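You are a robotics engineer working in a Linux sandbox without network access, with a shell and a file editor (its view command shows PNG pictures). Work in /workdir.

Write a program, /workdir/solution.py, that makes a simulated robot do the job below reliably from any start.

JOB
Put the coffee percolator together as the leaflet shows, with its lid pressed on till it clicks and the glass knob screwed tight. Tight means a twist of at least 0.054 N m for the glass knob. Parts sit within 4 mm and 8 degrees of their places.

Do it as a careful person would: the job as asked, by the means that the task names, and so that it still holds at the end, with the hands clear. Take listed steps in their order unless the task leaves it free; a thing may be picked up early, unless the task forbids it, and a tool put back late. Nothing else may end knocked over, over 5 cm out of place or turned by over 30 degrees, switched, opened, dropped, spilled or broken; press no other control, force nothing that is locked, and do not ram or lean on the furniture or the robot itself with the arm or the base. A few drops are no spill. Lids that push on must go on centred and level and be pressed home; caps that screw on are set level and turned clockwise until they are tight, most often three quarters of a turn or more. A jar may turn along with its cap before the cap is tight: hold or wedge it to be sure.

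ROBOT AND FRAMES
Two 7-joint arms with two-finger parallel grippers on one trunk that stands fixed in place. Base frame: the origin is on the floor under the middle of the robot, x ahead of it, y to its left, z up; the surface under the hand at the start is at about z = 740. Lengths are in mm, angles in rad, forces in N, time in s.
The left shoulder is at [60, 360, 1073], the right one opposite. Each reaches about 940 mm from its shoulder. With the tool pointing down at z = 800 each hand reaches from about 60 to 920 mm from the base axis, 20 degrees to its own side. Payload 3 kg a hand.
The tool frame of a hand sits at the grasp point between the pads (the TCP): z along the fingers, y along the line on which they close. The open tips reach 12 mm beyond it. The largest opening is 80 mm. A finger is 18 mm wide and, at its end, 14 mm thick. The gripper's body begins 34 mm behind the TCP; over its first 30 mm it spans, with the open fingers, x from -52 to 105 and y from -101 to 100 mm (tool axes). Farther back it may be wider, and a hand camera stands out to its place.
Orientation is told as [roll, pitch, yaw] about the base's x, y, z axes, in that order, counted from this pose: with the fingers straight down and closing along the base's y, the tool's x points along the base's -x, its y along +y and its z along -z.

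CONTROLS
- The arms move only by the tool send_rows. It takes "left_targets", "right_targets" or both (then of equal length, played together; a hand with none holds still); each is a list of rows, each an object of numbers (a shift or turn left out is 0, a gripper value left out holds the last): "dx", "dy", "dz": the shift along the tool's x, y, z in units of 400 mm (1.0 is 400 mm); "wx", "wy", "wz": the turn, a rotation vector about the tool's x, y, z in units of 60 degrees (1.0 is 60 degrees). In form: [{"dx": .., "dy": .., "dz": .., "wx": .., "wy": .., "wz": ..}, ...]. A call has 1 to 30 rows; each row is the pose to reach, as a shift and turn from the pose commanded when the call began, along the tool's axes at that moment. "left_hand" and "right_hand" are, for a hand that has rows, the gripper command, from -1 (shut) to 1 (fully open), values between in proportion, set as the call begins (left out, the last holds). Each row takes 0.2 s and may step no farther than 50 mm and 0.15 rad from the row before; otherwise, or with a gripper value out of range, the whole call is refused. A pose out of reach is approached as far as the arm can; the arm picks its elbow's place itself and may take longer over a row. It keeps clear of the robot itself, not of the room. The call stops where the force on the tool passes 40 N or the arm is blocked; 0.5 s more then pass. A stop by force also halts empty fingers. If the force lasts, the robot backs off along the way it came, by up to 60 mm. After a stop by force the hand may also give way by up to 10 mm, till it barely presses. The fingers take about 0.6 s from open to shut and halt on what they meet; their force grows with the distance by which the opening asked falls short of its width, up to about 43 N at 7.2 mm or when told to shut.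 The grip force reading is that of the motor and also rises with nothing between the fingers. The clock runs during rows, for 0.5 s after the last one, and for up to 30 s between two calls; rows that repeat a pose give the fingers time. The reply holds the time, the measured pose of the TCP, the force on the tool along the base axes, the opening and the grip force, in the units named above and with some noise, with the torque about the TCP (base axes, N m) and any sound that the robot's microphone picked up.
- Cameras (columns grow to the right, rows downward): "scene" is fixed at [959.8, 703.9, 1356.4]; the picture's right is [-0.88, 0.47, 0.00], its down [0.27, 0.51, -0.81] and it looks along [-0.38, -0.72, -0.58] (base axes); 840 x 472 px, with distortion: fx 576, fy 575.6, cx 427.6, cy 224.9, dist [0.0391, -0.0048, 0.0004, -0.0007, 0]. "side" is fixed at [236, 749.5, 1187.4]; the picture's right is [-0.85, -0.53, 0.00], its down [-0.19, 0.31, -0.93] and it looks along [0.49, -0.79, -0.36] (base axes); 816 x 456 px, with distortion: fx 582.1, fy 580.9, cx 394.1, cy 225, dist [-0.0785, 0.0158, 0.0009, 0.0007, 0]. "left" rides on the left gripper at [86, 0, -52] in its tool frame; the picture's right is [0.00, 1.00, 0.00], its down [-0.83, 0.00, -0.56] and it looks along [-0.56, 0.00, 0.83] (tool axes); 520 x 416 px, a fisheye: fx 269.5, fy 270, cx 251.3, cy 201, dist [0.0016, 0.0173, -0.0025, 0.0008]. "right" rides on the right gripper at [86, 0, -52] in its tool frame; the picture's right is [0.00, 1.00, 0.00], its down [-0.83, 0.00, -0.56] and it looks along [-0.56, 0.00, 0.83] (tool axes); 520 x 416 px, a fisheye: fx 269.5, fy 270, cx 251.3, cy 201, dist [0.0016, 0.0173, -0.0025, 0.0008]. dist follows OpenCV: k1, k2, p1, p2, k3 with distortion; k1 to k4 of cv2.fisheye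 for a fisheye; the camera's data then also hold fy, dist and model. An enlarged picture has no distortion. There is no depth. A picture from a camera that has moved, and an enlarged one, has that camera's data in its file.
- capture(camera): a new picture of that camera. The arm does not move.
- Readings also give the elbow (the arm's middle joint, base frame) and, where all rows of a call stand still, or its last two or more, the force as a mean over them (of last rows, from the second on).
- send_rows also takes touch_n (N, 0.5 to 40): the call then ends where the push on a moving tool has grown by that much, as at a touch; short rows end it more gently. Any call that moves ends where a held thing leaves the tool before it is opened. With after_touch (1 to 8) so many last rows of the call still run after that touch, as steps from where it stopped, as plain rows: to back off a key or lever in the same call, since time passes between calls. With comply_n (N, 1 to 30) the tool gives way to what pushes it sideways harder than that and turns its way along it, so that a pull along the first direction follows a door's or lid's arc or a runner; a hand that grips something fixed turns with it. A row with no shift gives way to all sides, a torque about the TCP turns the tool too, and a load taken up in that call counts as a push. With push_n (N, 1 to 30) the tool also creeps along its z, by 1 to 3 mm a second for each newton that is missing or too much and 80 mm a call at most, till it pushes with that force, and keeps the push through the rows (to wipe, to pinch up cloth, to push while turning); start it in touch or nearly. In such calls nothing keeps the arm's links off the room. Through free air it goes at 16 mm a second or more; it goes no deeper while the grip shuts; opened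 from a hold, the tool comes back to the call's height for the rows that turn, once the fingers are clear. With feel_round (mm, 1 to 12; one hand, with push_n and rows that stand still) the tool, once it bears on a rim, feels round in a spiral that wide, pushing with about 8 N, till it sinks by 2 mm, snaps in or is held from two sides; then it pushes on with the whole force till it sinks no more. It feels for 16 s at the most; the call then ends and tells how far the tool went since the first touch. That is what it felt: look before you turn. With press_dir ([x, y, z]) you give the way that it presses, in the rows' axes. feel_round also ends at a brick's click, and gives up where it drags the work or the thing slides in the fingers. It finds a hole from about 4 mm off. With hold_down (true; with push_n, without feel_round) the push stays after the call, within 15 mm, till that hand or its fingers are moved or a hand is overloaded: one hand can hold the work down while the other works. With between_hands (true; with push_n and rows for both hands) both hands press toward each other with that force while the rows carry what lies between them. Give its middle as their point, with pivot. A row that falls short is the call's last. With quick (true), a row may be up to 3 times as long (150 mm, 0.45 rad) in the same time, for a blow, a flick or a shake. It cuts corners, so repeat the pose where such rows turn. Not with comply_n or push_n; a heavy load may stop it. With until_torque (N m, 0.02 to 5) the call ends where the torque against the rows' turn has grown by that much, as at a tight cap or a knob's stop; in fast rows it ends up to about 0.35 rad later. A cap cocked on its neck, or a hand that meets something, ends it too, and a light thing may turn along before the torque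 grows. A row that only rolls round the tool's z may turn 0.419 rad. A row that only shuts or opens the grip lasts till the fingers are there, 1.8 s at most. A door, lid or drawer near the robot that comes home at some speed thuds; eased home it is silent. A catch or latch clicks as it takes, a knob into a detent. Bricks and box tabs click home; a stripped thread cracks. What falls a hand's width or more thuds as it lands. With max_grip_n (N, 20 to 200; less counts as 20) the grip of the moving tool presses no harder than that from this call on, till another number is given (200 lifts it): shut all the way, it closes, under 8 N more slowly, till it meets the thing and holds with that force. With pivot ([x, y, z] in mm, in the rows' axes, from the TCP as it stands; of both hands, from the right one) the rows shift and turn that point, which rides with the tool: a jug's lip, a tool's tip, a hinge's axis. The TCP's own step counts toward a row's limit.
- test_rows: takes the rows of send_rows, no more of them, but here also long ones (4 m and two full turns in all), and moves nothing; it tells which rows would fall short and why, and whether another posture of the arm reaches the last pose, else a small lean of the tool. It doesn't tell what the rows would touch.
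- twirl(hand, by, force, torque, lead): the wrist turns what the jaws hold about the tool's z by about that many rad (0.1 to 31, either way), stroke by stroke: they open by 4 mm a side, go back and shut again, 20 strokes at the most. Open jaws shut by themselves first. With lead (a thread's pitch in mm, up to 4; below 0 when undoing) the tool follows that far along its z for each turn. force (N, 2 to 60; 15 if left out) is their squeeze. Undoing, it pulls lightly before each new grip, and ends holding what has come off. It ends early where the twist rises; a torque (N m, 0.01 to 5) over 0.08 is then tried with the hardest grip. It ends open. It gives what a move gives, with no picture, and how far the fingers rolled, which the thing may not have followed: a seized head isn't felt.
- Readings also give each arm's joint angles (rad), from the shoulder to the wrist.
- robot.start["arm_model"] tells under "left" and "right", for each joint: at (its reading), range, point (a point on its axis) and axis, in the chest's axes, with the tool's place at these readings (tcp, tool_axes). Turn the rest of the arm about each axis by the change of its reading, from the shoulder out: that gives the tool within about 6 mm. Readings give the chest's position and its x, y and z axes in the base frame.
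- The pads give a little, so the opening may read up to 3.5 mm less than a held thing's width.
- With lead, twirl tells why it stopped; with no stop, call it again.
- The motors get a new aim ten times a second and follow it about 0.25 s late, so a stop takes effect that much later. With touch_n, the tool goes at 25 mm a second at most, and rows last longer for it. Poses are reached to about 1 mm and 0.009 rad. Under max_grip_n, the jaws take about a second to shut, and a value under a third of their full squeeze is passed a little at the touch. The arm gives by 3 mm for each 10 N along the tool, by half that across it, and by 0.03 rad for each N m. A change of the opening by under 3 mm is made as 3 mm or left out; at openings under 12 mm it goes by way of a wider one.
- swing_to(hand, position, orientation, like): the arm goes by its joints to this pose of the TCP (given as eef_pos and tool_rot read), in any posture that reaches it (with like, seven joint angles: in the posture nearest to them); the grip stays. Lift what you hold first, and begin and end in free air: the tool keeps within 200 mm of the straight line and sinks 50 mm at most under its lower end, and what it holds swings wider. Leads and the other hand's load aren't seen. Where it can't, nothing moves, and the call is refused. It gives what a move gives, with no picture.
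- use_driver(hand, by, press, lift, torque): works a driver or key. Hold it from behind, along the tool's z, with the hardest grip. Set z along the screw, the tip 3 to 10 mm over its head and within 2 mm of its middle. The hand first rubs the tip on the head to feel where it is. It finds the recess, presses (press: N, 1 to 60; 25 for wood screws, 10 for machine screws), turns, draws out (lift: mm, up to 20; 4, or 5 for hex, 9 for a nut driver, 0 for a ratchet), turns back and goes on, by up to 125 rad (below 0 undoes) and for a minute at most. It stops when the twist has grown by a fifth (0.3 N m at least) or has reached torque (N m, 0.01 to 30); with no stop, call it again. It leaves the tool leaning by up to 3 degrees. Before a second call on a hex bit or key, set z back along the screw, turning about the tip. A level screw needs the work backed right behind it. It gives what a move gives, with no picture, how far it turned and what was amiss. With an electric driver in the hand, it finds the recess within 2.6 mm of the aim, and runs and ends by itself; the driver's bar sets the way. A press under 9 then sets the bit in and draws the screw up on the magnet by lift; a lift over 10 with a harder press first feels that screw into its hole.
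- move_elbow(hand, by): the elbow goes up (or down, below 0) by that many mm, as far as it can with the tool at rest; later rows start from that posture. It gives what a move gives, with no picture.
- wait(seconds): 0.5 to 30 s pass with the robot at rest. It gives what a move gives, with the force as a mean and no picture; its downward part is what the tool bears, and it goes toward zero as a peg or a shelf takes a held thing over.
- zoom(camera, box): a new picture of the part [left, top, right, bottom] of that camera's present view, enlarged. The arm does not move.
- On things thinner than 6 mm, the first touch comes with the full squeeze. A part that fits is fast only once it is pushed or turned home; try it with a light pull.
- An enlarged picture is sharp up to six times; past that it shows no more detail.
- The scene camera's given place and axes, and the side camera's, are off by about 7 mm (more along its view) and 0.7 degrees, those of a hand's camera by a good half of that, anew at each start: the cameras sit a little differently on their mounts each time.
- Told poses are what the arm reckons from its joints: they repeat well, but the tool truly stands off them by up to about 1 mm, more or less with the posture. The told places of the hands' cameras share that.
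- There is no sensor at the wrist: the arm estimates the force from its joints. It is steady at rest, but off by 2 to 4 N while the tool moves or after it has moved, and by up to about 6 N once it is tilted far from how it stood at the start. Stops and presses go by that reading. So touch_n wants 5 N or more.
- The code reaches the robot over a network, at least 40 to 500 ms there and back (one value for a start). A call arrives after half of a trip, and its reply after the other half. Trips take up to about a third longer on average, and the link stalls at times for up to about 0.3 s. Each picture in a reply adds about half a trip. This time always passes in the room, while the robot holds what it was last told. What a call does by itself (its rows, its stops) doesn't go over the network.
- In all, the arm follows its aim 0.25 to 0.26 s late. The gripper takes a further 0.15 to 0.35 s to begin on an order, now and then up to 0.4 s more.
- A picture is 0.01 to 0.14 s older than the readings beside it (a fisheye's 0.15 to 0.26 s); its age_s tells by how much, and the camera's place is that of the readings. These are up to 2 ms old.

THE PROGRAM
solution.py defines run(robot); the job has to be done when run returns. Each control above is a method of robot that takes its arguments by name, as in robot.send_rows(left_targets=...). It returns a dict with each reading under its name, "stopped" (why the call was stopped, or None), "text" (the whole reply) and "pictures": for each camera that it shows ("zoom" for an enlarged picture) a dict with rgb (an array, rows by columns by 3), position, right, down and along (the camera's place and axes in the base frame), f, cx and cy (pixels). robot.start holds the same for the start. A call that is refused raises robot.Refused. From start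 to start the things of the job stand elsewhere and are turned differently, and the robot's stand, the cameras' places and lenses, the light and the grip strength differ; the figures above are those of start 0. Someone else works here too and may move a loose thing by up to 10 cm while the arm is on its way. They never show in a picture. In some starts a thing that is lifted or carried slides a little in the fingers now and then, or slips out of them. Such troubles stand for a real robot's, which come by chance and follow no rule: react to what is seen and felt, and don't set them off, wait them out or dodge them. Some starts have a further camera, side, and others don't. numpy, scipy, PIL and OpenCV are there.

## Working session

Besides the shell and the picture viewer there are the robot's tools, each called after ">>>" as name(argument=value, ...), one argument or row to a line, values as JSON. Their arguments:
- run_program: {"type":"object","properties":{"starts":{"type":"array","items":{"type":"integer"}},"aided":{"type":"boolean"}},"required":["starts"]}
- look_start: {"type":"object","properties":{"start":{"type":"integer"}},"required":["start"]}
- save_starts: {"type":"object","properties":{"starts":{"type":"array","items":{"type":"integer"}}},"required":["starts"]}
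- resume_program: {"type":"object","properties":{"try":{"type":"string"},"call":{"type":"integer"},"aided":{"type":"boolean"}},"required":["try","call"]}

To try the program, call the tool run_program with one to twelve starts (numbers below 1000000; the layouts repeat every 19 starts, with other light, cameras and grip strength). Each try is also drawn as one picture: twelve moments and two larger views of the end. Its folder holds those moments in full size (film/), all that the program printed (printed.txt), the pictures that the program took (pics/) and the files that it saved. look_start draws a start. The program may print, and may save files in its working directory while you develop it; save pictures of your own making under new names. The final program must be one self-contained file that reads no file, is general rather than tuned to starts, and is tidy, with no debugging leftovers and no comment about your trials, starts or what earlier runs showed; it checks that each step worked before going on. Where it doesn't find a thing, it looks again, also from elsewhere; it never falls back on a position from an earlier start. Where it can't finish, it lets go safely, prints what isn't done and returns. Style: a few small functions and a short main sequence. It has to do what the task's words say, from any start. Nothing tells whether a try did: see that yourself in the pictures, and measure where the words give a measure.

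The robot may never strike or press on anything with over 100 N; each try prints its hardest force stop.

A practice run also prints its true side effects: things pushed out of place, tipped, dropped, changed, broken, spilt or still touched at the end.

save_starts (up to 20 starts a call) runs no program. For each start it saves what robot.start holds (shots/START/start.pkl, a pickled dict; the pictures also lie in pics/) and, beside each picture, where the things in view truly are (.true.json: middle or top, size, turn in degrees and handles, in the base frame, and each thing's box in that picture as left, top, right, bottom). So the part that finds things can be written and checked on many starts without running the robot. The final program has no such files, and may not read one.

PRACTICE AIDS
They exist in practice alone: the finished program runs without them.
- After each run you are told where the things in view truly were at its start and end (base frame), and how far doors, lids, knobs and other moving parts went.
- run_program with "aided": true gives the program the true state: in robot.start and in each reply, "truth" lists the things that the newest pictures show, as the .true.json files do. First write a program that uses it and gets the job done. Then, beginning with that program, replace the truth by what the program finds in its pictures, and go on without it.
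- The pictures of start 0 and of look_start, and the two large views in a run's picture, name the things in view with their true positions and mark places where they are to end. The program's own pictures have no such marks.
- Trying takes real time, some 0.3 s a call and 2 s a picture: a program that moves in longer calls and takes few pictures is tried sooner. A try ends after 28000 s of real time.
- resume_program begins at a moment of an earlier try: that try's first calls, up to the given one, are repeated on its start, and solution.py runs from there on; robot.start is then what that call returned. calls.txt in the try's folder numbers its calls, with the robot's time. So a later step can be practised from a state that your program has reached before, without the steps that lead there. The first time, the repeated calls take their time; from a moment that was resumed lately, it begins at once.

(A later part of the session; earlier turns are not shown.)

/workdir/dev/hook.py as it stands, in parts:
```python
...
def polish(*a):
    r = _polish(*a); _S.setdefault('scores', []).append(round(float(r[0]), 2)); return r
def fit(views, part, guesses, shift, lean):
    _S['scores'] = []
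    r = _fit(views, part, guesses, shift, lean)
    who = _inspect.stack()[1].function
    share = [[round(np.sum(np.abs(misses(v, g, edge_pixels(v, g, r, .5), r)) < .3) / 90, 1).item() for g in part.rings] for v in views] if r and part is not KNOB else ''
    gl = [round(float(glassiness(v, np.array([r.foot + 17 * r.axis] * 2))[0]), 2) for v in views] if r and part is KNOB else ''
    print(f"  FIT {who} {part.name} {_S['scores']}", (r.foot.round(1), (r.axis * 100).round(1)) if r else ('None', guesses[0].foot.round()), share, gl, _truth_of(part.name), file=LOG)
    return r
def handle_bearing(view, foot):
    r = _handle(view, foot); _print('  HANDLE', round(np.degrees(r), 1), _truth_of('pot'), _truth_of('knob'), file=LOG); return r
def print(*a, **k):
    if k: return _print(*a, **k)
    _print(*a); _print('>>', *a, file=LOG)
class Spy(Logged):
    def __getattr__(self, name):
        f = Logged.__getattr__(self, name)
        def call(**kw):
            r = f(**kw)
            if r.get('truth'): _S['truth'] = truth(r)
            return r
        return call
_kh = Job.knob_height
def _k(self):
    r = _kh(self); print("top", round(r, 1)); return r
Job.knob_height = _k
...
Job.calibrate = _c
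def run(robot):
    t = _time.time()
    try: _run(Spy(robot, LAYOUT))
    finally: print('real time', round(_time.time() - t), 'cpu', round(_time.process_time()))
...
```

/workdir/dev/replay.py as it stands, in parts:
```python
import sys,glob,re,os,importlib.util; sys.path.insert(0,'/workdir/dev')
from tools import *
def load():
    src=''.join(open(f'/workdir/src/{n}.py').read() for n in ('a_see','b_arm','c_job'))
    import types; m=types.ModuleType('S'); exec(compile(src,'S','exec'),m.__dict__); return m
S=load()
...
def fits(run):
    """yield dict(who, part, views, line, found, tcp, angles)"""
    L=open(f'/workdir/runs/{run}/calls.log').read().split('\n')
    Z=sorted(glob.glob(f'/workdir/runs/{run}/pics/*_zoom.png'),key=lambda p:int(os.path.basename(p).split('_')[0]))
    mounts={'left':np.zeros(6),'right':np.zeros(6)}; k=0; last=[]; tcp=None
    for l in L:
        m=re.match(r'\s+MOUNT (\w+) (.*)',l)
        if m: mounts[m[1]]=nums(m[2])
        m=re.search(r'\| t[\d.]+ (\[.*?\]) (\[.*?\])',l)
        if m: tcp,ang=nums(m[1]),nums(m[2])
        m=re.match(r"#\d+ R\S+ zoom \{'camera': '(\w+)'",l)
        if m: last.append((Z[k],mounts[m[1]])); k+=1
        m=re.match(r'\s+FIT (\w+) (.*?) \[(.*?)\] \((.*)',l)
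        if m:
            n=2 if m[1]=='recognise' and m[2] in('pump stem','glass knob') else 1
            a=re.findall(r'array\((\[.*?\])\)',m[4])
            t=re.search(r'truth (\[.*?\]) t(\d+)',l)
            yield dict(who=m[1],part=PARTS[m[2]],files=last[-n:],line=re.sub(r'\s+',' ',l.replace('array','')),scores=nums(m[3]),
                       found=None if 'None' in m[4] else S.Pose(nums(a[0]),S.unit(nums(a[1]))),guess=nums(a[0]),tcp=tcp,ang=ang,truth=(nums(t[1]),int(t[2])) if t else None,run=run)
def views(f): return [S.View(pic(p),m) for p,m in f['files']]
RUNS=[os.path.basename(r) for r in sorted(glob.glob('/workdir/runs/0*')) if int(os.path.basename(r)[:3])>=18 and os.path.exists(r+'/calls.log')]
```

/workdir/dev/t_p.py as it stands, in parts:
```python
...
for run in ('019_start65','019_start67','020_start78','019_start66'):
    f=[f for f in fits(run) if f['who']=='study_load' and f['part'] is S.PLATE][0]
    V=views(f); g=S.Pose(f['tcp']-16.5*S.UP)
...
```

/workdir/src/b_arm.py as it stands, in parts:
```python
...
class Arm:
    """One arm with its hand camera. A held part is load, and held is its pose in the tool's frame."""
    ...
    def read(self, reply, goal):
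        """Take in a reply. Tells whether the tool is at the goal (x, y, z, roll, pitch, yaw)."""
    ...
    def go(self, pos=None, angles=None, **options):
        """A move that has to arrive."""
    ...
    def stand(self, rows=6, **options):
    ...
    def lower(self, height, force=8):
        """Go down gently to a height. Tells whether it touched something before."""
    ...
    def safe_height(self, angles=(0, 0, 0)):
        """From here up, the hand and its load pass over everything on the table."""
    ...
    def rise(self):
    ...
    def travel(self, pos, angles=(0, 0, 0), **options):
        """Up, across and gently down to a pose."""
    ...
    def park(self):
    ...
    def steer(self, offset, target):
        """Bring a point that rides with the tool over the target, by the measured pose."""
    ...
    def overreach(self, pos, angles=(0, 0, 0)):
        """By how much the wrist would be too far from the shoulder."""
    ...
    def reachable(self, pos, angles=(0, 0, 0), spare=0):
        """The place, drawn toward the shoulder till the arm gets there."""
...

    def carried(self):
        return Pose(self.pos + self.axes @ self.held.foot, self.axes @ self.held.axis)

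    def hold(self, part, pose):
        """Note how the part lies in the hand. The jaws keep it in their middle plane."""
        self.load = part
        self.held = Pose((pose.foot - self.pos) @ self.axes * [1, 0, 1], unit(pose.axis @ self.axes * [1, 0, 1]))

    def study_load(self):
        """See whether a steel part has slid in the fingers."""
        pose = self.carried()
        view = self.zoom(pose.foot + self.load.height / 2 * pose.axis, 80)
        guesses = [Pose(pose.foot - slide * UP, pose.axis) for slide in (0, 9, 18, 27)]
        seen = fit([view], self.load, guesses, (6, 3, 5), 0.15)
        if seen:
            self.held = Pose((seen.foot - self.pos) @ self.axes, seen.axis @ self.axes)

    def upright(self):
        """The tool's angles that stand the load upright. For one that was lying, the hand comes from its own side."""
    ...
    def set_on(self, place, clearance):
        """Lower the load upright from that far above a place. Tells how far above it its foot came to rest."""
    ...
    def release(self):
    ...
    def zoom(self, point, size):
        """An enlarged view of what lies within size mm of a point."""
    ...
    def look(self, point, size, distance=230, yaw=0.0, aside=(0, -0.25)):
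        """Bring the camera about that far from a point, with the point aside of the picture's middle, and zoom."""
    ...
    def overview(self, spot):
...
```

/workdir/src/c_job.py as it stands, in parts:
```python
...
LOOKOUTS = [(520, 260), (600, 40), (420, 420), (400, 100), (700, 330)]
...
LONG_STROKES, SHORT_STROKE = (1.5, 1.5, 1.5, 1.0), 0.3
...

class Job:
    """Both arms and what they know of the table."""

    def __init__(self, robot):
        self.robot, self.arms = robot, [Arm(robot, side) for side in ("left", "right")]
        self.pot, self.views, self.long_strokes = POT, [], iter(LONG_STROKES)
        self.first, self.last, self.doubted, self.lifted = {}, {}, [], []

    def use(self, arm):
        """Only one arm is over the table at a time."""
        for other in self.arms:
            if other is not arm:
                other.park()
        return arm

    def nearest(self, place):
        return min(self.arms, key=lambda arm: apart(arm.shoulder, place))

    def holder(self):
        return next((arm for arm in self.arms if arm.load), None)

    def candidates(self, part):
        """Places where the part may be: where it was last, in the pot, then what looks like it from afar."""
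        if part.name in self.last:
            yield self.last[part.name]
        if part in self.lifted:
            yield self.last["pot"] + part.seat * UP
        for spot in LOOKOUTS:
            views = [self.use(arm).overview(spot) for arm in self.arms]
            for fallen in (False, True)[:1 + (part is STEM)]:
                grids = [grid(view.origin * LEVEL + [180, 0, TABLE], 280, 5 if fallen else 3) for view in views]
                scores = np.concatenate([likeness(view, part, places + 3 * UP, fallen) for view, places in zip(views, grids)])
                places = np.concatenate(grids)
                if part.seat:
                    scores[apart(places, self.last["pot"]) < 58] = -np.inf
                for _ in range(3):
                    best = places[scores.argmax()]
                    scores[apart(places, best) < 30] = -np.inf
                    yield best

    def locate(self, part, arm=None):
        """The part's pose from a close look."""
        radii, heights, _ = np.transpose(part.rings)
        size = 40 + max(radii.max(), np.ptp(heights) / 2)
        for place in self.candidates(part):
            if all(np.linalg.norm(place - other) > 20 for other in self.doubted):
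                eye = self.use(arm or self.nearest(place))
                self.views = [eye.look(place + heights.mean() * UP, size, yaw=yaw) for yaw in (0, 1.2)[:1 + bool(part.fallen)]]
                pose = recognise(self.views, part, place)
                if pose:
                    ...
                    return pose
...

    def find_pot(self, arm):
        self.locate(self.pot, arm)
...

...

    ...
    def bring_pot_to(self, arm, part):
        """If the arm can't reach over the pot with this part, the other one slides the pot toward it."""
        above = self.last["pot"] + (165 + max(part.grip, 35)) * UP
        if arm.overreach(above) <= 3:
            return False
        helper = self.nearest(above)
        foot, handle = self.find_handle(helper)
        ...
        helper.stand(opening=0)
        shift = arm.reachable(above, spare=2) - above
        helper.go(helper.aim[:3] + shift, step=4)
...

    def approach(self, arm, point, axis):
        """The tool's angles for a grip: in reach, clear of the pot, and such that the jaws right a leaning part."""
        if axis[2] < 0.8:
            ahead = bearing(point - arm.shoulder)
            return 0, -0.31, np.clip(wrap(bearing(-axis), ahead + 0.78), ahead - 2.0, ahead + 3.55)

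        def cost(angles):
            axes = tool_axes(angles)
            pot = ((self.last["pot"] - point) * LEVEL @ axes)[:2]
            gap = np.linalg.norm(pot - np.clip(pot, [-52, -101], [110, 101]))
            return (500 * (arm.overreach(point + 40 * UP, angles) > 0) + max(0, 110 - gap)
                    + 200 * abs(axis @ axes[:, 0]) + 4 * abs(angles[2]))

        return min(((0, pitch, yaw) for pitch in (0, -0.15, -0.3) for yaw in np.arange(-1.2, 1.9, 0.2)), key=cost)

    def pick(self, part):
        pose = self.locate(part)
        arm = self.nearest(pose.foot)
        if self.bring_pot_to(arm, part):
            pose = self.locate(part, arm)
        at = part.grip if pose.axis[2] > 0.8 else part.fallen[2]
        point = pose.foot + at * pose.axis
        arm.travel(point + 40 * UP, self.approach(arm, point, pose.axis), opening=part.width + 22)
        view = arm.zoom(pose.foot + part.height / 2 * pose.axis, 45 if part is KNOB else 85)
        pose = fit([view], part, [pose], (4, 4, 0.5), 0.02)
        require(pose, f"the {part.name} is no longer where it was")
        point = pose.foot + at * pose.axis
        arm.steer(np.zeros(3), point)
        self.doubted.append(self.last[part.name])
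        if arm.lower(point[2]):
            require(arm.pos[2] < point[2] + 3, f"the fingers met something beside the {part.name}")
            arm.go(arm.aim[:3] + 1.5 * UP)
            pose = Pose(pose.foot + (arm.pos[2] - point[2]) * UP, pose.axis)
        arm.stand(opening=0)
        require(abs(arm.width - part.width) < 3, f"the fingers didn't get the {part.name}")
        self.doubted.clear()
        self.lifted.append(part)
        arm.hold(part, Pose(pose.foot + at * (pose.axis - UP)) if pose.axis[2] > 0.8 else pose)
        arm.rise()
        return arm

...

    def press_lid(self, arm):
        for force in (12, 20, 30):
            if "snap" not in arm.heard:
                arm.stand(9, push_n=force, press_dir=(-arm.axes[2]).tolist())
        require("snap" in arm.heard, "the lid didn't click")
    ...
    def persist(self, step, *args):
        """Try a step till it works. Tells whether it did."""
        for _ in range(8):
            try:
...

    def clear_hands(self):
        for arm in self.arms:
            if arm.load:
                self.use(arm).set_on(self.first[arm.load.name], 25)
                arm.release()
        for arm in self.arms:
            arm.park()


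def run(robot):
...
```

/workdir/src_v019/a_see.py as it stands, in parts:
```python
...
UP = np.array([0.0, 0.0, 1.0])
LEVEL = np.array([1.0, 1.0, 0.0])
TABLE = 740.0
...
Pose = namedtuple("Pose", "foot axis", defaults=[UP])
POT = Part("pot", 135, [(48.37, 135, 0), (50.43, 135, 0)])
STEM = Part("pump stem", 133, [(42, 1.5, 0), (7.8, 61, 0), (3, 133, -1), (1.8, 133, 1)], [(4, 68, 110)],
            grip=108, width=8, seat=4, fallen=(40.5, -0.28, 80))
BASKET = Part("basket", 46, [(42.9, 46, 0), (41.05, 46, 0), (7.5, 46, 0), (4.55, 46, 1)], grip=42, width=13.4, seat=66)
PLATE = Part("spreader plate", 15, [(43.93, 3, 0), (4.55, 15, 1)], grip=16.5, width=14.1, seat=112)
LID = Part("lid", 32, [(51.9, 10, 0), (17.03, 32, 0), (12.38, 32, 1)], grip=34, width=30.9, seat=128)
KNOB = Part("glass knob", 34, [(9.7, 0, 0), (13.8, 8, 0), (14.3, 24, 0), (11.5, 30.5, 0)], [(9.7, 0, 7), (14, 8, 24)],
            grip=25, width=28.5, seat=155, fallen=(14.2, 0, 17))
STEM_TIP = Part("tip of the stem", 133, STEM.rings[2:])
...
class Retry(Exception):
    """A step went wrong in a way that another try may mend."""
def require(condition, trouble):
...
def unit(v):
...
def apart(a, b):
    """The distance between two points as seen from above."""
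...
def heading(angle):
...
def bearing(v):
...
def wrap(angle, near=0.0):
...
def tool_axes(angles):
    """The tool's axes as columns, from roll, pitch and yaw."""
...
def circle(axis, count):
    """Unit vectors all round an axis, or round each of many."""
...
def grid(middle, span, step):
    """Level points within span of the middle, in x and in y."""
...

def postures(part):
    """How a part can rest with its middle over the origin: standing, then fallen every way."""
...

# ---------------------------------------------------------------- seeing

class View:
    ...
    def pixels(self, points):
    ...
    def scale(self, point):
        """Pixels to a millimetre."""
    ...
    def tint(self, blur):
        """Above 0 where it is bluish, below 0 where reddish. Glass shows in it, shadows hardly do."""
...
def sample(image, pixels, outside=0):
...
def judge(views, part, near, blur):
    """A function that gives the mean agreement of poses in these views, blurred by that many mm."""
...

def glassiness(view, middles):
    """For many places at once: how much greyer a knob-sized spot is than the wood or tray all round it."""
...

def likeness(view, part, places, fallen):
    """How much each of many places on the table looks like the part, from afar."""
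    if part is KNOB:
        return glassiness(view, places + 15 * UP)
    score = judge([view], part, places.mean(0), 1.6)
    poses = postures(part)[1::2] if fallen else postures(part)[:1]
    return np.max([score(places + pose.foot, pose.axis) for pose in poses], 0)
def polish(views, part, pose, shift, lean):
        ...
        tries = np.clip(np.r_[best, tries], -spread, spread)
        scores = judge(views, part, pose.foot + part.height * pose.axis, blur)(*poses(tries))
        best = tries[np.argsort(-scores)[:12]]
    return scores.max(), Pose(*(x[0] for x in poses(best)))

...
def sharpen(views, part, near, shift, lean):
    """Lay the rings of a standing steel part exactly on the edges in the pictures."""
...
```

```bash
cd /workdir && cat > dev/t_k5.py <<'E'
from replay import *
import json
from multiprocessing import Pool
def layout_truth(run):
    st=int(run.split('start')[1])%19
    for p in glob.glob(f'/workdir/shots/{st}/pics/*.true.json')+glob.glob(f'/workdir/shots/{st}/*.true.json'):
        t=json.load(open(p)); t=t['things'] if isinstance(t,dict) else t
        for x in t:
            if 'knob' in x['name']: return np.r_[x['centre'][:2],x['foot_top_z'][0]],0
def glass2(view, middle):
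    colour=np.abs(view.tint(1.5*view.scale(middle)))
    around=S.circle(S.unit(middle-view.origin),24)
    i,o=(S.sample(colour,view.pixels(middle+r*around),np.nan) for r in (9,23))
    return np.nanmedian(o-i)
def job(f):
    V=views(f); tr=f['truth'] or layout_truth(f['run'])
    p=f['found'] or S.Pose(f['guess'])
    if tr is None: return ''
    true=S.apart(p.foot,tr[0])<8 and tr[1]==0
    s=f"{f['run']} {f['who'][:4]} {'T' if true else ('L' if tr[1] and S.apart(p.foot,tr[0])<25 else 'F')} {f['scores']} gl {np.mean([S.glassiness(v,np.array([p.foot+17*p.axis]*2))[0] for v in V]):.2f} g2 {np.mean([glass2(v,p.foot+17*p.axis) for v in V]):.2f}"
    if true:
        sc,q=S.polish(V,S.KNOB,S.Pose(p.foot+17*(p.axis-S.UP)),(4,4,7 if f['who']!='pick' else .5),0)
        s+=f" err {p.foot+25*(p.axis-S.UP)-tr[0]} | level {sc:.2f} {q.foot-tr[0]}"
    return s
F=[f for r in RUNS for f in fits(r) if f['part'] is S.KNOB]
for f in F: f['part']=None; f['found']=tuple(f['found']) if f['found'] else None
def j(f):
    f['found']=S.Pose(*f['found']) if f['found'] else None
    return job(f)
with Pool(6) as P:
    for s in P.map(j,F): print(s)
E
nproc; python3 dev/t_k5.py 2>&1 | grep -v Warn | sed 's/_start/ /; s/  */ /g' | sort -k4,4 -k3,3 -s | awk '!($4=="F" && seen[$1$2$3]++>2)'
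```

```text
2
020 72 pick F [0.14] gl -0.08 g2 0.01
020 72 pick F [0.13] gl -0.05 g2 0.10
020 72 pick F [0.14] gl -0.14 g2 -0.00
020 76 pick F [0.14] gl -0.05 g2 0.00
020 76 pick F [0.17] gl -0.06 g2 0.01
020 76 pick F [0.16] gl -0.06 g2 -0.00
018 63 reco F [0.07 0.12] gl -0.04 g2 -0.00
020 72 reco F [0.22 0.18] gl -0.03 g2 0.00
020 72 reco F [0.23 0.21] gl -0.03 g2 0.01
020 72 reco F [0.24 0.21] gl -0.03 g2 0.02
020 76 reco F [0.22 0.11] gl -0.02 g2 -0.00
020 76 reco F [0.22 0.11] gl -0.02 g2 0.03
020 76 reco F [0.22 0.14] gl -0.03 g2 0.03
020 77 reco F [0.11 0.16] gl -0.03 g2 0.00
020 77 reco F [0.07 0.08] gl 0.01 g2 0.04
020 72 pick L [0.37] gl 0.17 g2 0.27
020 72 pick L [0.35] gl 0.29 g2 0.40
020 73 pick L [0.19] gl 0.14 g2 0.23
020 73 pick L [0.34] gl 0.43 g2 0.48
020 72 reco L [0.38 0.17] gl 0.31 g2 0.38
020 72 reco L [0.22 0.31] gl 0.21 g2 0.32
020 73 reco L [0.2 0.19] gl 0.22 g2 0.33
020 73 reco L [0.22 0.28] gl 0.21 g2 0.33
018 63 pick T [0.27] gl 0.24 g2 0.36 err [ 0.6 -0.15 0.39] | level 0.34 [0.29 0.27 0.92]
018 64 pick T [0.33] gl 0.09 g2 0.21 err [ 1.38 0.75 -0.2 ] | level 0.33 [1.12 0.94 0.04]
019 57 pick T [0.26] gl 0.28 g2 0.37 err [ 0.38 -0.15 -0.11] | level 0.35 [0.25 0.53 0.42]
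019 58 pick T [0.29] gl 0.14 g2 0.22 err [-0.55 0.15 0.58] | level 0.28 [-0.79 0.05 1.03]
019 59 pick T [0.39] gl 0.16 g2 0.31 err [-0.58 -1.15 0.09] | level 0.38 [-0.79 -0.99 0.56]
019 60 pick T [0.29] gl 0.10 g2 0.17 err [ 1.35 0.1 -0.4 ] | level 0.29 [ 1.3 0.12 -0.32]
019 61 pick T [0.36] gl 0.22 g2 0.28 err [ 0.05 -2.23 1.39] | level 0.36 [-0.45 -2.37 1.89]
019 62 pick T [0.35] gl 0.19 g2 0.27 err [-0.05 -0.17 -0.3 ] | level 0.35 [-0.23 0.18 0.17]
019 65 pick T [0.32] gl 0.19 g2 0.27 err [0.2 0.02 1.9 ] | level 0.32 [-0.22 -0.31 2.4 ]
019 66 pick T [0.43] gl 0.03 g2 0.26 err [-0.15 -0.07 0.58] | level 0.41 [-0.74 -0.13 1.03]
019 67 pick T [0.34] gl 0.23 g2 0.31 err [ 0.22 -0.1 0.59] | level 0.35 [-0.71 -0.22 1.05]
019 68 pick T [0.32] gl 0.08 g2 0.23 err [-1.22 1.42 3.69] | level 0.27 [-1.31 1.39 4.2 ]
019 69 pick T [0.3] gl 0.21 g2 0.27 err [0.25 0.03 1.34] | level 0.32 [-0.18 0.06 1.77]
019 70 pick T [0.26] gl 0.17 g2 0.27 err [ 0.42 0.45 -0.46] | level 0.25 [-0.27 0.25 0.09]
020 71 pick T [0.38] gl 0.23 g2 0.32 err [-0.52 -0.2 1.17] | level 0.33 [-1.18 -0.66 1.68]
020 71 pick T [0.32] gl 0.23 g2 0.33 err [-0.82 -0.08 0.59] | level 0.37 [-0.83 -0.32 1.12]
020 73 pick T [0.36] gl 0.15 g2 0.24 err [0.33 0.05 0.69] | level 0.33 [-0.27 0.19 1.17]
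020 74 pick T [0.35] gl 0.28 g2 0.34 err [-0.23 -1.15 2.17] | level 0.35 [-0.98 -1.43 2.58]
020 74 pick T [0.36] gl 0.27 g2 0.32 err [-0.62 -0.95 1.39] | level 0.33 [-1.57 -1.21 1.83]
020 76 pick T [0.33] gl 0.25 g2 0.27 err [ 0.65 -0.48 -0.26] | level 0.30 [ 0.34 -0.63 0.23]
020 77 pick T [0.27] gl 0.21 g2 0.31 err [0.48 0.9 1.17] | level 0.29 [-1.16 0.91 1.54]
020 77 pick T [0.28] gl 0.18 g2 0.28 err [0.12 0.87 0.19] | level 0.28 [0.24 0.63 0.49]
020 80 pick T [0.27] gl 0.20 g2 0.26 err [ 0.13 -0.35 0.29] | level 0.26 [-0.5 -0.4 0.79]
020 80 pick T [0.26] gl 0.17 g2 0.32 err [-1.3 -0.57 1.07] | level 0.29 [-1.38 -0.14 1.58]
020 82 pick T [0.22] gl 0.22 g2 0.30 err [-1.9 -0.7 1.18] | level 0.24 [-0.97 -1.04 1.37]
020 82 pick T [0.35] gl 0.26 g2 0.32 err [-0.65 -0.27 0.89] | level 0.36 [-0.49 0.55 1.26]
018 63 reco T [0.3 0.16] gl 0.24 g2 0.27 err [ 0.9 0.05 -0.14] | level 0.30 [1. 0.01 0.19]
018 64 reco T [0.33 0.11] gl 0.10 g2 0.25 err [ 1.07 0.72 -0.54] | level 0.32 [ 1.18 0.82 -1.19]
018 64 reco T [0.3 0.11] gl 0.11 g2 0.23 err [ 1.32 0.55 -0.61] | level 0.31 [ 1.15 0.75 -0.66]
019 57 reco T [0.31 0.14] gl 0.25 g2 0.29 err [ 0.38 0.6 -0.58] | level 0.29 [ 0.28 0.46 -1.05]
019 58 reco T [0.34 0.19] gl 0.22 g2 0.30 err [0.05 0.02 0.47] | level 0.32 [ 0.09 -0.17 0.39]
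019 59 reco T [0.33 0.1 ] gl 0.09 g2 0.24 err [-0.6 -0.25 -0.32] | level 0.31 [-0.59 -0.11 -0.61]
019 60 reco T [0.31 0.11] gl 0.08 g2 0.22 err [ 1.23 -0.43 -0.21] | level 0.30 [ 1.12 -0.39 -0.05]
019 61 reco T [0.31 0.22] gl 0.23 g2 0.25 err [-0.27 -1.23 0.98] | level 0.31 [-0.3 -1.18 0.94]
019 62 reco T [0.26 0.11] gl -0.04 g2 0.13 err [-0.53 -0.5 -0.51] | level 0.25 [-0.56 -0.39 -0.57]
019 65 reco T [0.32 0.19] gl 0.20 g2 0.27 err [ 0.83 -0.03 1.49] | level 0.32 [0.89 0.01 1.33]
019 66 reco T [0.38 0.19] gl 0.08 g2 0.27 err [-0.15 -0.3 0.29] | level 0.37 [-0.13 -0.33 0.16]
019 67 reco T [0.31 0.19] gl 0.21 g2 0.27 err [ 0.12 -0.62 0.18] | level 0.30 [ 0.15 -0.65 0.26]
019 68 reco T [0.35 0.15] gl 0.26 g2 0.35 err [-0.5 0.75 3.21] | level 0.28 [-0.56 0.95 2.76]
019 69 reco T [0.32 0.12] gl 0.24 g2 0.31 err [ 0.97 -1. 0.89] | level 0.31 [ 1.08 -0.86 0.11]
019 70 reco T [0.31 0.18] gl 0.26 g2 0.28 err [ 0.2 0.65 -0.94] | level 0.30 [ 0.34 0.62 -1.01]
020 71 reco T [0.33 0.19] gl 0.22 g2 0.27 err [-0.28 0.08 0.69] | level 0.31 [-0.21 0.09 0.37]
020 71 reco T [0.35 0.22] gl 0.23 g2 0.28 err [-0.35 -0.4 0.04] | level 0.31 [ 0.12 -0.65 -0.12]
020 73 reco T [0.36 0.12] gl 0.15 g2 0.29 err [-0.4 -0.23 0.37] | level 0.33 [-0.55 -0.37 0.3 ]
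020 74 reco T [0.36 0.23] gl 0.09 g2 0.25 err [0.55 0.35 1.76] | level 0.34 [0.68 0.5 1.54]
020 74 reco T [0.36 0.24] gl 0.04 g2 0.25 err [0.05 0.03 0.87] | level 0.35 [-0.12 -0.11 1.22]
020 76 reco T [0.31 0.17] gl 0.24 g2 0.29 err [ 0.25 0.2 -0.68] | level 0.29 [ 0.31 0.17 -0.52]
020 77 reco T [0.3 0.19] gl 0.21 g2 0.27 err [0.25 0.35 0.86] | level 0.31 [ 0.59 0.62 -0.35]
020 77 reco T [0.33 0.19] gl 0.18 g2 0.31 err [0.65 0.33 0.08] | level 0.33 [ 0.75 0.48 -0.33]
020 80 reco T [0.31 0.18] gl 0.22 g2 0.26 err [-0.27 -0.67 0.3 ] | level 0.31 [-0.33 -0.8 0.8 ]
020 80 reco T [0.3 0.19] gl 0.21 g2 0.26 err [-0.28 -0.38 0.73] | level 0.33 [-0.34 -0.52 1.03]
020 82 reco T [0.3 0.19] gl 0.24 g2 0.27 err [-0.3 -0.4 1.06] | level 0.31 [-0.24 -0.27 0.44]
020 82 reco T [0.3 0.18] gl 0.24 g2 0.27 err [-0.32 -0.05 0.37] | level 0.31 [-0.55 0.02 0.89]
```

```bash
cd /workdir && cat > dev/sub.py <<'E'
a,b,c=(f'/workdir/src/{n}.py' for n in ('a_see','b_arm','c_job'))
def sub(path, old, new):
    s=open(path).read(); assert s.count(old)==1, (path, old, s.count(old)); open(path,'w').write(s.replace(old,new))
def between(path, start, end, new):
    s=open(path).read(); i=s.index(start); j=s.index(end,i); open(path,'w').write(s[:i]+new+s[j:])
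E
python3 - <<'E'
import sys; sys.path.insert(0,'/workdir/dev')
from sub import *
between(a,'def postures(part):','# ---------------------------------------------------------------- seeing','''def middle_of(part, pose):
    return pose.foot + part.height / 2 * pose.axis


def postures(part):
    """How a part can rest with its middle over the origin: upright, leaning on a rim, or fallen, in a list each."""
    ways = heading(np.arange(0, 2 * np.pi, 0.14))
    kinds = [[Pose(0 * UP)]]
    if part.seat:
        kinds.append([Pose(4 * UP - 0.065 * part.height * way, unit(UP + 0.13 * way)) for way in ways[::3]])
    if part.fallen:
        height, slope, _ = part.fallen
        kinds.append([Pose(height * UP - part.height / 2 * way, unit(way + slope * UP)) for way in ways])
    return kinds


''')
between(a,'def glassiness(','def likeness(','''def glassiness(view, middles, share):
    """For many places at once: how much greyer a knob-sized spot is than that percentage of the ground round it."""
    colour = np.abs(view.tint(2.5 * view.scale(middles.mean(0))))
    around = circle(unit(middles - view.origin), 12)
    inner, outer = (sample(colour, view.pixels(middles[:, None] + r * around), np.nan) for r in (8, 23))
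    return np.nan_to_num(np.percentile(outer, 100 - share, 1) - np.percentile(inner, share, 1), nan=-1)


''')
sub(a,'glassiness(view, places + 15 * UP)','glassiness(view, places + 15 * UP, 80)')
sub(a,'postures(part)[1::2] if fallen else postures(part)[:1]','postures(part)[-1][::2] if fallen else postures(part)[0]')
sub(a,'''(*poses(tries))
''','''(*poses(tries))
        scores -= 0.2 * np.linalg.norm(tries[:, 3:], axis=1)
''')
between(a,'def fit(','def handle_bearing(','''def fit(views, part, guesses, shift, lean):
    """The part's pose near one of the guesses, or None if the pictures don't show it there."""
    searches = [polish(views, part, guess, shift, free) for guess in guesses for free in {lean, min(lean, 0.02)}]
    score, pose = max(searches, key=lambda found: found[0])
    if part is KNOB:
        glassy = np.mean([glassiness(view, middle_of(part, pose)[None], 50) for view in views])
        return pose if score > 0.2 and glassy > 0.06 else None
    if score < 0.42:
        return None
    return pose if pose.axis[2] < 0.8 else sharpen(views, part, pose, shift, lean)


def recognise(views, part, place):
    """The pose of a part that stands or lies within some 20 mm of a place, or a little higher, or None."""
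    score, places, guesses = judge(views, part, place, 1.2), grid(place + 4 * UP, 21, 1.5), []
    for poses in postures(part):
        scores = np.array([score(places + pose.foot, pose.axis) for pose in poses])
        which, where = np.unravel_index(scores.argmax(), scores.shape)
        guesses.append(Pose(places[where] + poses[which].foot, poses[which].axis))
    pose = fit(views, part, guesses, (4, 4, 7), 0.15 if part.seat else 0.005)
    return None if pose and part.seat and pose.foot[2] < place[2] - 3 else pose


''')

between(b,'    def hold(self','    def study_load','''    def hold(self, part, at, point, axis):
        """Note how the part lies in the hand, gripped at a point that far up its axis. The jaws centre it."""
        axis = unit(axis @ self.axes * [1, 0, 1])
        self.load, self.held = part, Pose((point - self.pos) @ self.axes * [1, 0, 1] - at * axis, axis)

''')
sub(b,'self.zoom(pose.foot + self.load.height / 2 * pose.axis, 80)','self.zoom(middle_of(self.load, pose), 80)')

between(c,'class Job:','    def find_pot(','''class Job:
    """Both arms and what they know of the table."""

    def __init__(self, robot):
        self.robot, self.arms = robot, [Arm(robot, side) for side in ("left", "right")]
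        self.pot, self.views = POT, []
        self.first, self.last = {}, {}
        self.lifted, self.vain_grips = [], []
        self.misses, self.long_strokes = 0, iter(LONG_STROKES)

    def use(self, arm):
        """Only one arm is over the table at a time."""
        for other in self.arms:
            if other is not arm:
                other.park()
        return arm

    def nearest(self, place):
        """The nearest arm with an empty hand."""
        return min((arm for arm in self.arms if not arm.load), key=lambda arm: apart(arm.shoulder, place))

    def holder(self):
        return next((arm for arm in self.arms if arm.load), None)

    def survey(self, part, spot):
        """The places on the table that look most like the part, with each hand over a spot on its side."""
        views = [self.use(arm).overview(spot) for arm in self.arms]
        for fallen in (False, True) if part is STEM else (False,):
            grids = [grid(view.origin * LEVEL + [180, 0, TABLE], 280, 5 if fallen else 3) for view in views]
            scores = np.concatenate([likeness(view, part, area + 3 * UP, fallen) for view, area in zip(views, grids)])
            places = np.concatenate(grids)
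            if part.seat:
                scores[apart(places, self.last["pot"]) < 58] = -np.inf
            for _ in range(3):
                best = places[scores.argmax()]
                scores[apart(places, best) < 30] = -np.inf
                yield best

    def candidates(self, part):
        """Places where the part may be: where it was last, on the table, in or on the pot, seen from elsewhere."""
        if part.name in self.last:
            yield self.last[part.name]
        yield from self.survey(part, LOOKOUTS[0])
        if part in self.lifted and part is not KNOB:
            yield from (self.last["pot"] + height * UP for height in (part.seat, POT.height))
        for spot in LOOKOUTS[1:]:
            yield from self.survey(part, spot)

    def inspect(self, part, place, arm):
        """The part's pose from a close look at a place, or None. One far from the middle gets a second look."""
        radii, heights, _ = np.transpose(part.rings)
        size, yaws = 40 + max(radii.max(), np.ptp(heights) / 2), (0, 1.2) if part.fallen else (0,)
        for _ in range(2):
            self.views = [self.use(arm).look(place + heights.mean() * UP, size, yaw=yaw) for yaw in yaws]
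            pose = recognise(self.views, part, place)
            if not pose or apart(middle_of(part, pose), place) < 15:
                break
            place = np.r_[middle_of(part, pose)[:2], place[2]]
        return pose

    def locate(self, part, arm=None):
        """The part's pose. A place where it couldn't be gripped twice is passed over."""
        for place in self.candidates(part):
            pose = self.inspect(part, place, arm or self.nearest(place))
            if pose:
                place = np.r_[middle_of(part, pose)[:2], place[2]]
                if not part.seat or sum(apart(place, other) < 15 for other in self.vain_grips) < 2:
                    self.last[part.name] = place
                    self.first.setdefault(part.name, place)
                    return pose
        self.vain_grips.clear()
        raise Retry(f"the {part.name} is nowhere to be seen")

''')
between(c,'    def approach(','    def press_lid(','''    def approach(self, arm, point, axis):
        """The tool's angles for a grip: in reach, clear of the pot, and such that the jaws right a leaning part."""
        if axis[2] < 0.8:
            ahead = bearing(point - arm.shoulder)
            return 0, -0.31, np.clip(wrap(bearing(-axis), ahead + 0.55), ahead - 1.8, ahead + 2.9)

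        def cost(angles):
            pot = ((self.last["pot"] - point) * LEVEL @ tool_axes(angles))[:2]
            gap = np.linalg.norm(pot - np.clip(pot, [-52, -101], [110, 101]))
            return (500 * (arm.overreach(point + 40 * UP, angles) > 0) + max(0, 110 - gap)
                    + 200 * abs(axis @ heading(angles[2])) - 200 * angles[1] + 4 * abs(angles[2]))

        return min(((0, pitch, yaw) for pitch in (0, -0.15, -0.3) for yaw in np.arange(-1.2, 1.9, 0.2)), key=cost)

    def pick(self, part):
        """Find the part, look once more from just above it, grip and lift it. Gives the arm."""
        pose = self.locate(part)
        arm = self.nearest(pose.foot)
        if self.bring_pot_to(arm, part):
            pose = self.locate(part, arm)
        self.vain_grips.append(self.last[part.name])
        standing = pose.axis[2] > 0.8
        at = part.grip if standing else part.fallen[2]
        point = pose.foot + at * pose.axis
        self.use(arm).travel(point + 40 * UP, self.approach(arm, point, pose.axis), opening=part.width + 22)
        pose = fit([arm.zoom(middle_of(part, pose), 45 if part is KNOB else 85)], part, [pose], (4, 4, 0.5), 0.02)
        require(pose, f"the {part.name} is no longer where it was")
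        point = pose.foot + at * pose.axis
        arm.steer(np.zeros(3), point)
        if arm.lower(point[2]):
            require(arm.pos[2] < point[2] + (4 if standing else 12), f"the fingers met something by the {part.name}")
            arm.go(arm.aim[:3] + UP)
        arm.stand(opening=0)
        require(abs(arm.width - part.width) < 3, f"the fingers didn't get the {part.name}")
        self.vain_grips.clear()
        self.lifted.append(part)
        arm.hold(part, at, point, UP if standing else unit(unit(pose.axis * LEVEL) + part.fallen[1] * UP))
        arm.rise()
        return arm

    def put_down(self, arm):
        """Stand the load where it was first found."""
        place = self.last[arm.load.name] = arm.reachable(self.first[arm.load.name], spare=20)
        self.use(arm).set_on(place, 70)
        arm.release()

    def take(self, part):
        """The arm that holds the part well. It takes anew what it holds askew or has failed with three times."""
        arm = self.holder() or self.pick(part)
        if self.misses % 4 == 3 or (part is not KNOB and abs(arm.upright()[1]) > 0.2):
            self.put_down(arm)
            arm = self.pick(part)
        return arm

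    def insert(self, arm, part):
        """Lower the held part on its seat. After a miss of the stem's tip, the aim spirals out round it."""
        centre = target = self.find_pot(arm)
        if self.bring_pot_to(arm, part):
            centre = target = self.find_pot(arm)
        if part in (BASKET, PLATE):
            tip = fit(self.views, STEM_TIP, [Pose(centre + STEM.seat * UP)], (7, 7, 0), 0)
            require(tip, "the stem doesn't show in the pot")
            target = tip.foot - STEM.seat * UP + 1.1 * np.sqrt(self.misses) * heading(2.4 * self.misses)
        if part is not KNOB:
            arm.travel(arm.reachable(target * LEVEL + arm.safe_height() * UP))
            arm.study_load()
        self.misses += 1
        above = arm.set_on(target + part.seat * UP, max(STEM.seat + STEM.height - part.seat, 4) + 14)
        if part in (LID, KNOB) and 3.5 < above < 16:
            arm.stand(push_n=8, feel_round=5, press_dir=arm.downward())
            above = arm.carried().foot[2] - TABLE - part.seat
        require(-2.5 < above < (8 if part is KNOB else 3.5), f"the {part.name} stopped {above:.0f} mm off its seat")
        self.misses = 0
        if part in (BASKET, PLATE):
            arm.steer(arm.held.foot, centre)

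''')
sub(c,'press_dir=(-arm.axes[2]).tolist())','press_dir=arm.downward())')
sub(b,'''    def carried(self):
''','''    def downward(self):
        """Straight down, in the tool's axes."""
        return (-self.axes[2]).tolist()

    def carried(self):
        """The load's pose in the base frame."""
''')
sub(c,'''        if arm.overreach(above) <= 3:
            return False
''','''        angles = arm.upright() if arm.load else np.zeros(3)
        if arm.overreach(above, angles) <= 3:
            return False
''')
sub(c,'arm.reachable(above, spare=2)','arm.reachable(above, angles, spare=2)')
sub(c,'for _ in range(8):','for _ in range(12):')
between(c,'    def clear_hands(','def run(','''    def clear_hands(self):
        if self.holder():
            self.put_down(self.holder())
        for arm in self.arms:
            arm.park()


''')
E
sed -i 's/glassiness(v, np.array(\[r.foot + 17 \* r.axis\] \* 2))/glassiness(v, np.array([r.foot + 17 * r.axis] * 2), 50)/' dev/hook.py
cat > dev/t_all.py <<'E'
# replay all logged fits with the present code
from replay import *
from multiprocessing import Pool
import time
def job(k):
    f=F[k]; V=views(f); part=f['part']; p=f['found']; log=[]
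    pol=S.polish
    def spy(*a):
        r=pol(*a); log.append(round(float(r[0]),2)); return r
    S.polish=spy; t=time.time()
    try:
        if f['who']=='recognise':
            m=S.middle_of(part,p) if p else f['guess']
            z=740 if m[2]<820 and not (p and 800<p.foot[2]<812) else 740+part.seat
            q=S.recognise(V,part,np.r_[m[:2]+[2,-3],z])
        else:
            if p is None: return None
            g=f['tcp']-part.grip*S.UP
            q=S.fit(V,part,[S.Pose(g-s*S.UP) for s in (0,9,18,27)],(6,3,5),0.15)
    finally: S.polish=pol
    gl=round(float(np.mean([S.glassiness(v,S.middle_of(part,q)[None],50) for v in V])),2) if q and part is S.KNOB else ''
    d='' if not(p and q) else (S.middle_of(part,q)-S.middle_of(part,p)).round(1)
    flag='CHANGED' if (p is None)!=(q is None) or (p and (np.linalg.norm(d)>1 or np.linalg.norm(p.axis-q.axis)>0.025)) else 'same'
    return f"{flag} {f['run']} {f['who'][:5]} {part.name} old {f['scores'].max()} {(p.axis*100).round() if p else None} new {log} {(q.foot.round(1),(q.axis*100).round()) if q else None} {gl} d{d} T{f['truth']} {time.time()-t:.1f}s"
F=[f for r in RUNS[int(sys.argv[1]):] for f in fits(r) if f['who'] in('recognise','study_load') and f['part'].seat]
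F=[f for i,f in enumerate(F) if not (f['run'] in('020_start79','020_start80') and f['found'] is None and i%3)]
print(len(F),flush=True)
with Pool(2) as P:
    for s in P.imap(job,range(len(F))):
        if s: print(re.sub(r'\s+',' ',s.replace('array','')),flush=True)
E
OMP_NUM_THREADS=1 timeout 570 python3 dev/t_all.py 6 > dev/all.txt 2>&1; head -1 dev/all.txt; wc -l dev/all.txt; grep -v ^same dev/all.txt | cut -c9-220
```

```text
270
269 dev/all.txt

019_start62 recog glass knob old 0.26 [ -3. -2. 100.] new [0.25, 0.25, 0.21, 0.21, 0.09, 0.09] (([ 416.6, -203.4, 739.4]), ([ -0., -0., 100.])) 0.14 d[-0.2 -0.1 -0.1] TNone 4.4s
019_start65 study spreader plate old 0.6 [-13. -1. 99.] new [0.64, 0.63, 0.34, 0.23, 0.32, 0.3, 0.11, 0.03] (([670.8, 4.8, 937.4]), ([ -1., 1., 100.])) d[ 0.1 -0.1 -0.3] TNone 1.6s
019_start67 study spreader plate old 0.7 [ -5. 0. 100.] new [0.77, 0.78, 0.35, 0.27, 0.26, 0.27, 0.22, 0.17] (([672.8, 53.3, 938.2]), ([ 0., 0., 100.])) d[ 0.8 -0. -0.5] TNone 1.2s
019_start67 recog glass knob old 0.31 [ -2. 4. 100.] new [0.31, 0.31, 0.26, 0.27, 0.18, 0.16] (([ 569.1, -299.3, 744.2]), ([ 0., 2., 100.])) 0.28 d[-0.2 0.1 -0. ] TNone 4.4s
019_start68 recog glass knob old 0.35 [-15. 3. 99.] new [0.31, 0.28, 0.36, 0.32, 0.15, 0.15] (([ 601.3, -330.7, 743. ]), ([-23., 2., 97.])) 0.36 d[0.7 0.2 0.2] TNone 4.4s
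019_start69 study pump stem old 0.58 [ 0. 0. 100.] new [0.58, 0.61, 0.36, 0.42, 0.35, 0.26, 0.3, 0.25] (([678. , 145.1, 920.1]), ([ -1., 0., 100.])) d[-1.1 -0. 0.6] TNone 1.8s
019_start70 recog glass knob old 0.31 [ 6. 9. 99.] new [0.3, 0.3, 0.32, 0.32, 0.15, 0.14] (([ 533.1, -286.7, 746.7]), ([12., 0., 99.])) 0.29 d[-1.5 0.4 3.4] TNone 4.4s
020_start71 recog glass knob old 0.35 [ -5. 5. 100.] new [0.34, 0.32, 0.34, 0.3, 0.2, 0.17] (([ 605.1, -364.7, 744.1]), ([ -2., 9., 100.])) 0.28 d[-0.3 -0.4 -0. ] T(([ 605., -362., 744.]), 0) 4.0s
020_start72 recog glass knob old 0.22 [ -2. -13. 99.] new [0.23, 0.23, 0.22, 0.21, 0.19, 0.17] None d T(([ 556., -245., 734.]), 90) 3.2s
020_start72 recog glass knob old 0.23 [ -4. -1. 100.] new [0.23, 0.23, 0.24, 0.23, 0.2, 0.2] None d T(([ 556., -245., 734.]), 90) 3.2s
020_start72 recog glass knob old 0.24 [ -4. 3. 100.] new [0.23, 0.23, 0.24, 0.24, 0.2, 0.2] None d T(([ 556., -245., 734.]), 90) 3.2s
020_start72 recog glass knob old 0.23 [ -4. -1. 100.] new [0.23, 0.22, 0.24, 0.24, 0.2, 0.2] None d T(([ 556., -245., 734.]), 90) 3.2s
020_start72 recog glass knob old 0.24 [ -4. 8. 100.] new [0.23, 0.23, 0.24, 0.23, 0.2, 0.2] None d T(([ 556., -245., 734.]), 90) 3.2s
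020_start72 recog glass knob old 0.24 [ -4. 3. 100.] new [0.23, 0.23, 0.24, 0.24, 0.2, 0.2] None d T(([ 556., -245., 734.]), 90) 3.3s
020_start73 recog pump stem old 0.42 None new [0.78, 0.78, 0.36, 0.36, 0.25, 0.24] (([588.5, 340.1, 744.7]), ([ -0., 0., 100.])) d T(([588., 342., 744.]), 0) 3.4s
020_start73 recog glass knob old 0.2 [-15. -13. 98.] new [0.2, 0.19, 0.24, 0.24, 0.29, 0.28] (([ 469.8, -298.4, 754. ]), ([ 63., -78., 1.])) 0.34 d[ 3.2 -1.3 -8. ] T(([ 479., -312., 734.]), 90) 4.1s
020_start73 recog glass knob old 0.28 [ 59. -80. 15.] new [0.2, 0.2, 0.23, 0.23, 0.27, 0.26] (([ 469.6, -298. , 755.8]), ([ 60., -80., 1.])) 0.34 d[-0.2 0.8 -1.3] T(([ 479., -312., 734.]), 90) 4.5s
020_start75 recog basket old 0.65 [ 8. 2. 100.] new [0.64, 0.6, 0.54, 0.55] None d T(([673., 125., 740.]), 180) 1.0s
020_start75 recog basket old 0.6 [ 9. 1. 100.] new [0.62, 0.58, 0.56, 0.54] None d T(([673., 125., 740.]), 180) 1.0s
020_start75 recog basket old 0.6 [ 9. 1. 100.] new [0.62, 0.57, 0.54, 0.54] None d T(([673., 125., 740.]), 180) 1.0s
020_start75 recog basket old 0.62 [ 9. -0. 100.] new [0.63, 0.6, 0.52, 0.54] None d T(([673., 125., 740.]), 180) 1.0s
020_start75 recog basket old 0.62 [ 9. 1. 100.] new [0.64, 0.59, 0.53, 0.55] None d T(([673., 125., 740.]), 180) 1.0s
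020_start75 recog basket old 0.61 [ 8. 2. 100.] new [0.62, 0.59, 0.56, 0.55] None d T(([673., 125., 740.]), 180) 1.0s
020_start75 recog basket old 0.64 [ 9. 2. 100.] new [0.63, 0.6, 0.55, 0.54] None d T(([673., 125., 740.]), 180) 1.0s
020_start76 recog glass knob old 0.31 [ 3. 8. 100.] new [0.31, 0.3, 0.28, 0.28, 0.12, 0.12] (([ 629.4, -259.8, 744.1]), ([ 3., 3., 100.])) 0.3 d[-0.1 0.2 0.7] T(([ 630., -259., 744.]), 0) 4.7s
020_start76 recog glass knob old 0.22 [-15. -14. 98.] new [0.18, 0.19, 0.21, 0.2, 0.16, 0.14] None d T(([ 634., -198., 744.]), 0) 4.5s
020_start76 recog glass knob old 0.22 [-14. -15. 98.] new [0.17, 0.17, 0.22, 0.2, 0.13, 0.12] None d T(([ 634., -198., 744.]), 0) 4.7s
020_start76 recog glass knob old 0.22 [-15. -14. 98.] new [0.19, 0.18, 0.21, 0.19, 0.13, 0.12] None d T(([ 634., -198., 744.]), 0) 4.7s
020_start76 recog glass knob old 0.22 [-15. -14. 98.] new [0.18, 0.18, 0.22, 0.2, 0.14, 0.11] None d T(([ 634., -198., 744.]), 0) 4.4s
020_start76 recog glass knob old 0.22 [-15. -15. 98.] new [0.18, 0.18, 0.22, 0.19, 0.13, 0.11] None d T(([ 634., -198., 744.]), 0) 4.5s
020_start76 recog glass knob old 0.21 [-15. -14. 98.] new [0.17, 0.18, 0.2, 0.19, 0.13, 0.11] None d T(([ 634., -198., 744.]), 0) 4.2s
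020_start76 recog glass knob old 0.22 [-15. -14. 98.] new [0.17, 0.18, 0.21, 0.19, 0.15, 0.11] None d T(([ 634., -198., 744.]), 0) 4.1s
020_start77 recog glass knob old 0.3 [ -5. -4. 100.] new [0.31, 0.31, 0.28, 0.28, 0.18, 0.15] (([ 622.7, -392.3, 743.9]), ([ -1., -1., 100.])) 0.27 d[-0. -0.1 -0.9] T(([ 622., -393., 744.]), 0) 3.5s
020_start77 recog glass knob old 0.33 [ -1. 3. 100.] new [0.33, 0.33, 0.31, 0.29, 0.16, 0.16] (([ 682.6, -228.8, 744.3]), ([ 0., 0., 100.])) 0.31 d[-0.1 0.2 0.2] T(([ 682., -229., 744.]), 0) 3.2s
020_start78 recog spreader plate old 0.72 [ -0. 1. 100.] new [0.74, 0.76, 0.74, 0.67] None d T(([751., -96., 740.]), 0) 0.6s
020_start78 study spreader plate old 0.69 [ -7. 1. 100.] new [0.71, 0.71, 0.43, 0.36, 0.3, 0.27, 0.1, 0.08] (([751. , 23.8, 937.8]), ([ -0., 0., 100.])) d[ 0.9 0. -0.8] T(([751., 23., 938.]), 0) 1.2s
020_start78 study spreader plate old 0.65 [-15. -1. 99.] new [0.69, 0.67, 0.69, 0.68, 0.34, 0.28, 0.25, 0.2] (([751.8, 23.3, 932.8]), ([ -2., 0., 100.])) d[ 0.3 -0.2 -1.4] T(([752., 23., 932.]), 1) 1.1s
020_start78 study spreader plate old 0.63 [-14. -1. 99.] new [0.69, 0.67, 0.69, 0.69, 0.35, 0.27, 0.26, 0.19] (([751.4, 23.2, 933.9]), ([ -2., -0., 100.])) d[ 0.5 -0.1 -1.4] T(([751., 22., 933.]), 1) 1.2s
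020_start79 recog pump stem old 0.31 None new [0.28, 0.21, 0.44, 0.31, 0.38, 0.38] (([738.5, 416.5, 752.1]), ([-27., 1., 96.])) d T(([464., 342., 695.]), 107) 3.1s
020_start80 recog pump stem old 0.3 None new [0.32, 0.29, 0.71, 0.71, 0.2, 0.19] (([708.3, 289.1, 750. ]), ([ 2., 13., 99.])) d T(([709., 298., 742.]), 8) 3.6s
020_start80 recog pump stem old 0.35 None new [0.33, 0.33, 0.73, 0.71, 0.29, 0.29] (([708.3, 288.9, 750.5]), ([ 2., 13., 99.])) d T(([709., 298., 742.]), 8) 3.1s
020_start80 recog pump stem old 0.35 None new [0.36, 0.31, 0.77, 0.76, 0.24, 0.23] (([708.3, 289. , 750.1]), ([ 2., 13., 99.])) d T(([709., 298., 742.]), 8) 3.1s
020_start80 recog glass knob old 0.3 [ -5. -6. 100.] new [0.33, 0.33, 0.29, 0.29, 0.19, 0.18] (([ 534.8, -207.7, 744.8]), ([ -1., 1., 100.])) 0.27 d[-0.4 -0.7 0. ] T(([ 535., -207., 744.]), 0) 3.0s
020_start81 recog spreader plate old 0.67 [-12. -1. 99.] new [0.64, 0.58, 0.62, 0.5] None d T(([ 640., -111., 742.]), 8) 0.6s
020_start81 recog spreader plate old 0.62 [-12. -1. 99.] new [0.63, 0.62, 0.64, 0.65] None d T(([ 640., -111., 742.]), 8) 0.7s
020_start81 recog spreader plate old 0.66 [-12. -1. 99.] new [0.64, 0.6, 0.61, 0.52] None d T(([ 640., -111., 742.]), 8) 0.7s
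020_start81 recog spreader plate old 0.67 [-12. -1. 99.] new [0.67, 0.64, 0.64, 0.54] (([643.1, 17.3, 850.8]), ([ -8., -1., 100.])) d[-2.5 -0.3 5.9] T(([ 640., -111., 742.]), 8) 0.7s
020_start81 recog spreader plate old 0.66 [-12. -1. 99.] new [0.63, 0.6, 0.66, 0.66] None d T(([ 640., -111., 742.]), 8) 0.7s
020_start81 recog spreader plate old 0.66 [ -7. -1. 100.] new [0.65, 0.63, 0.62, 0.53] None d T(([ 640., -111., 742.]), 8) 0.6s
020_start82 recog glass knob old 0.3 [-11. -9. 99.] new [0.31, 0.31, 0.3, 0.3, 0.17, 0.16] (([ 534.6, -173.7, 744.3]), ([ 1., -2., 100.])) 0.28 d[-0.8 -0.3 -0.8] T(([ 535., -174., 744.]), 0) 3.2s
020_start82 recog glass knob old 0.3 [-8. -6. 99.] new [0.31, 0.3, 0.3, 0.3, 0.16, 0.14] (([ 533.1, -173.3, 744.7]), ([ 2., -2., 100.])) 0.28 d[-1. -0.2 0.3] T(([ 534., -174., 744.]), 0) 3.1s
```

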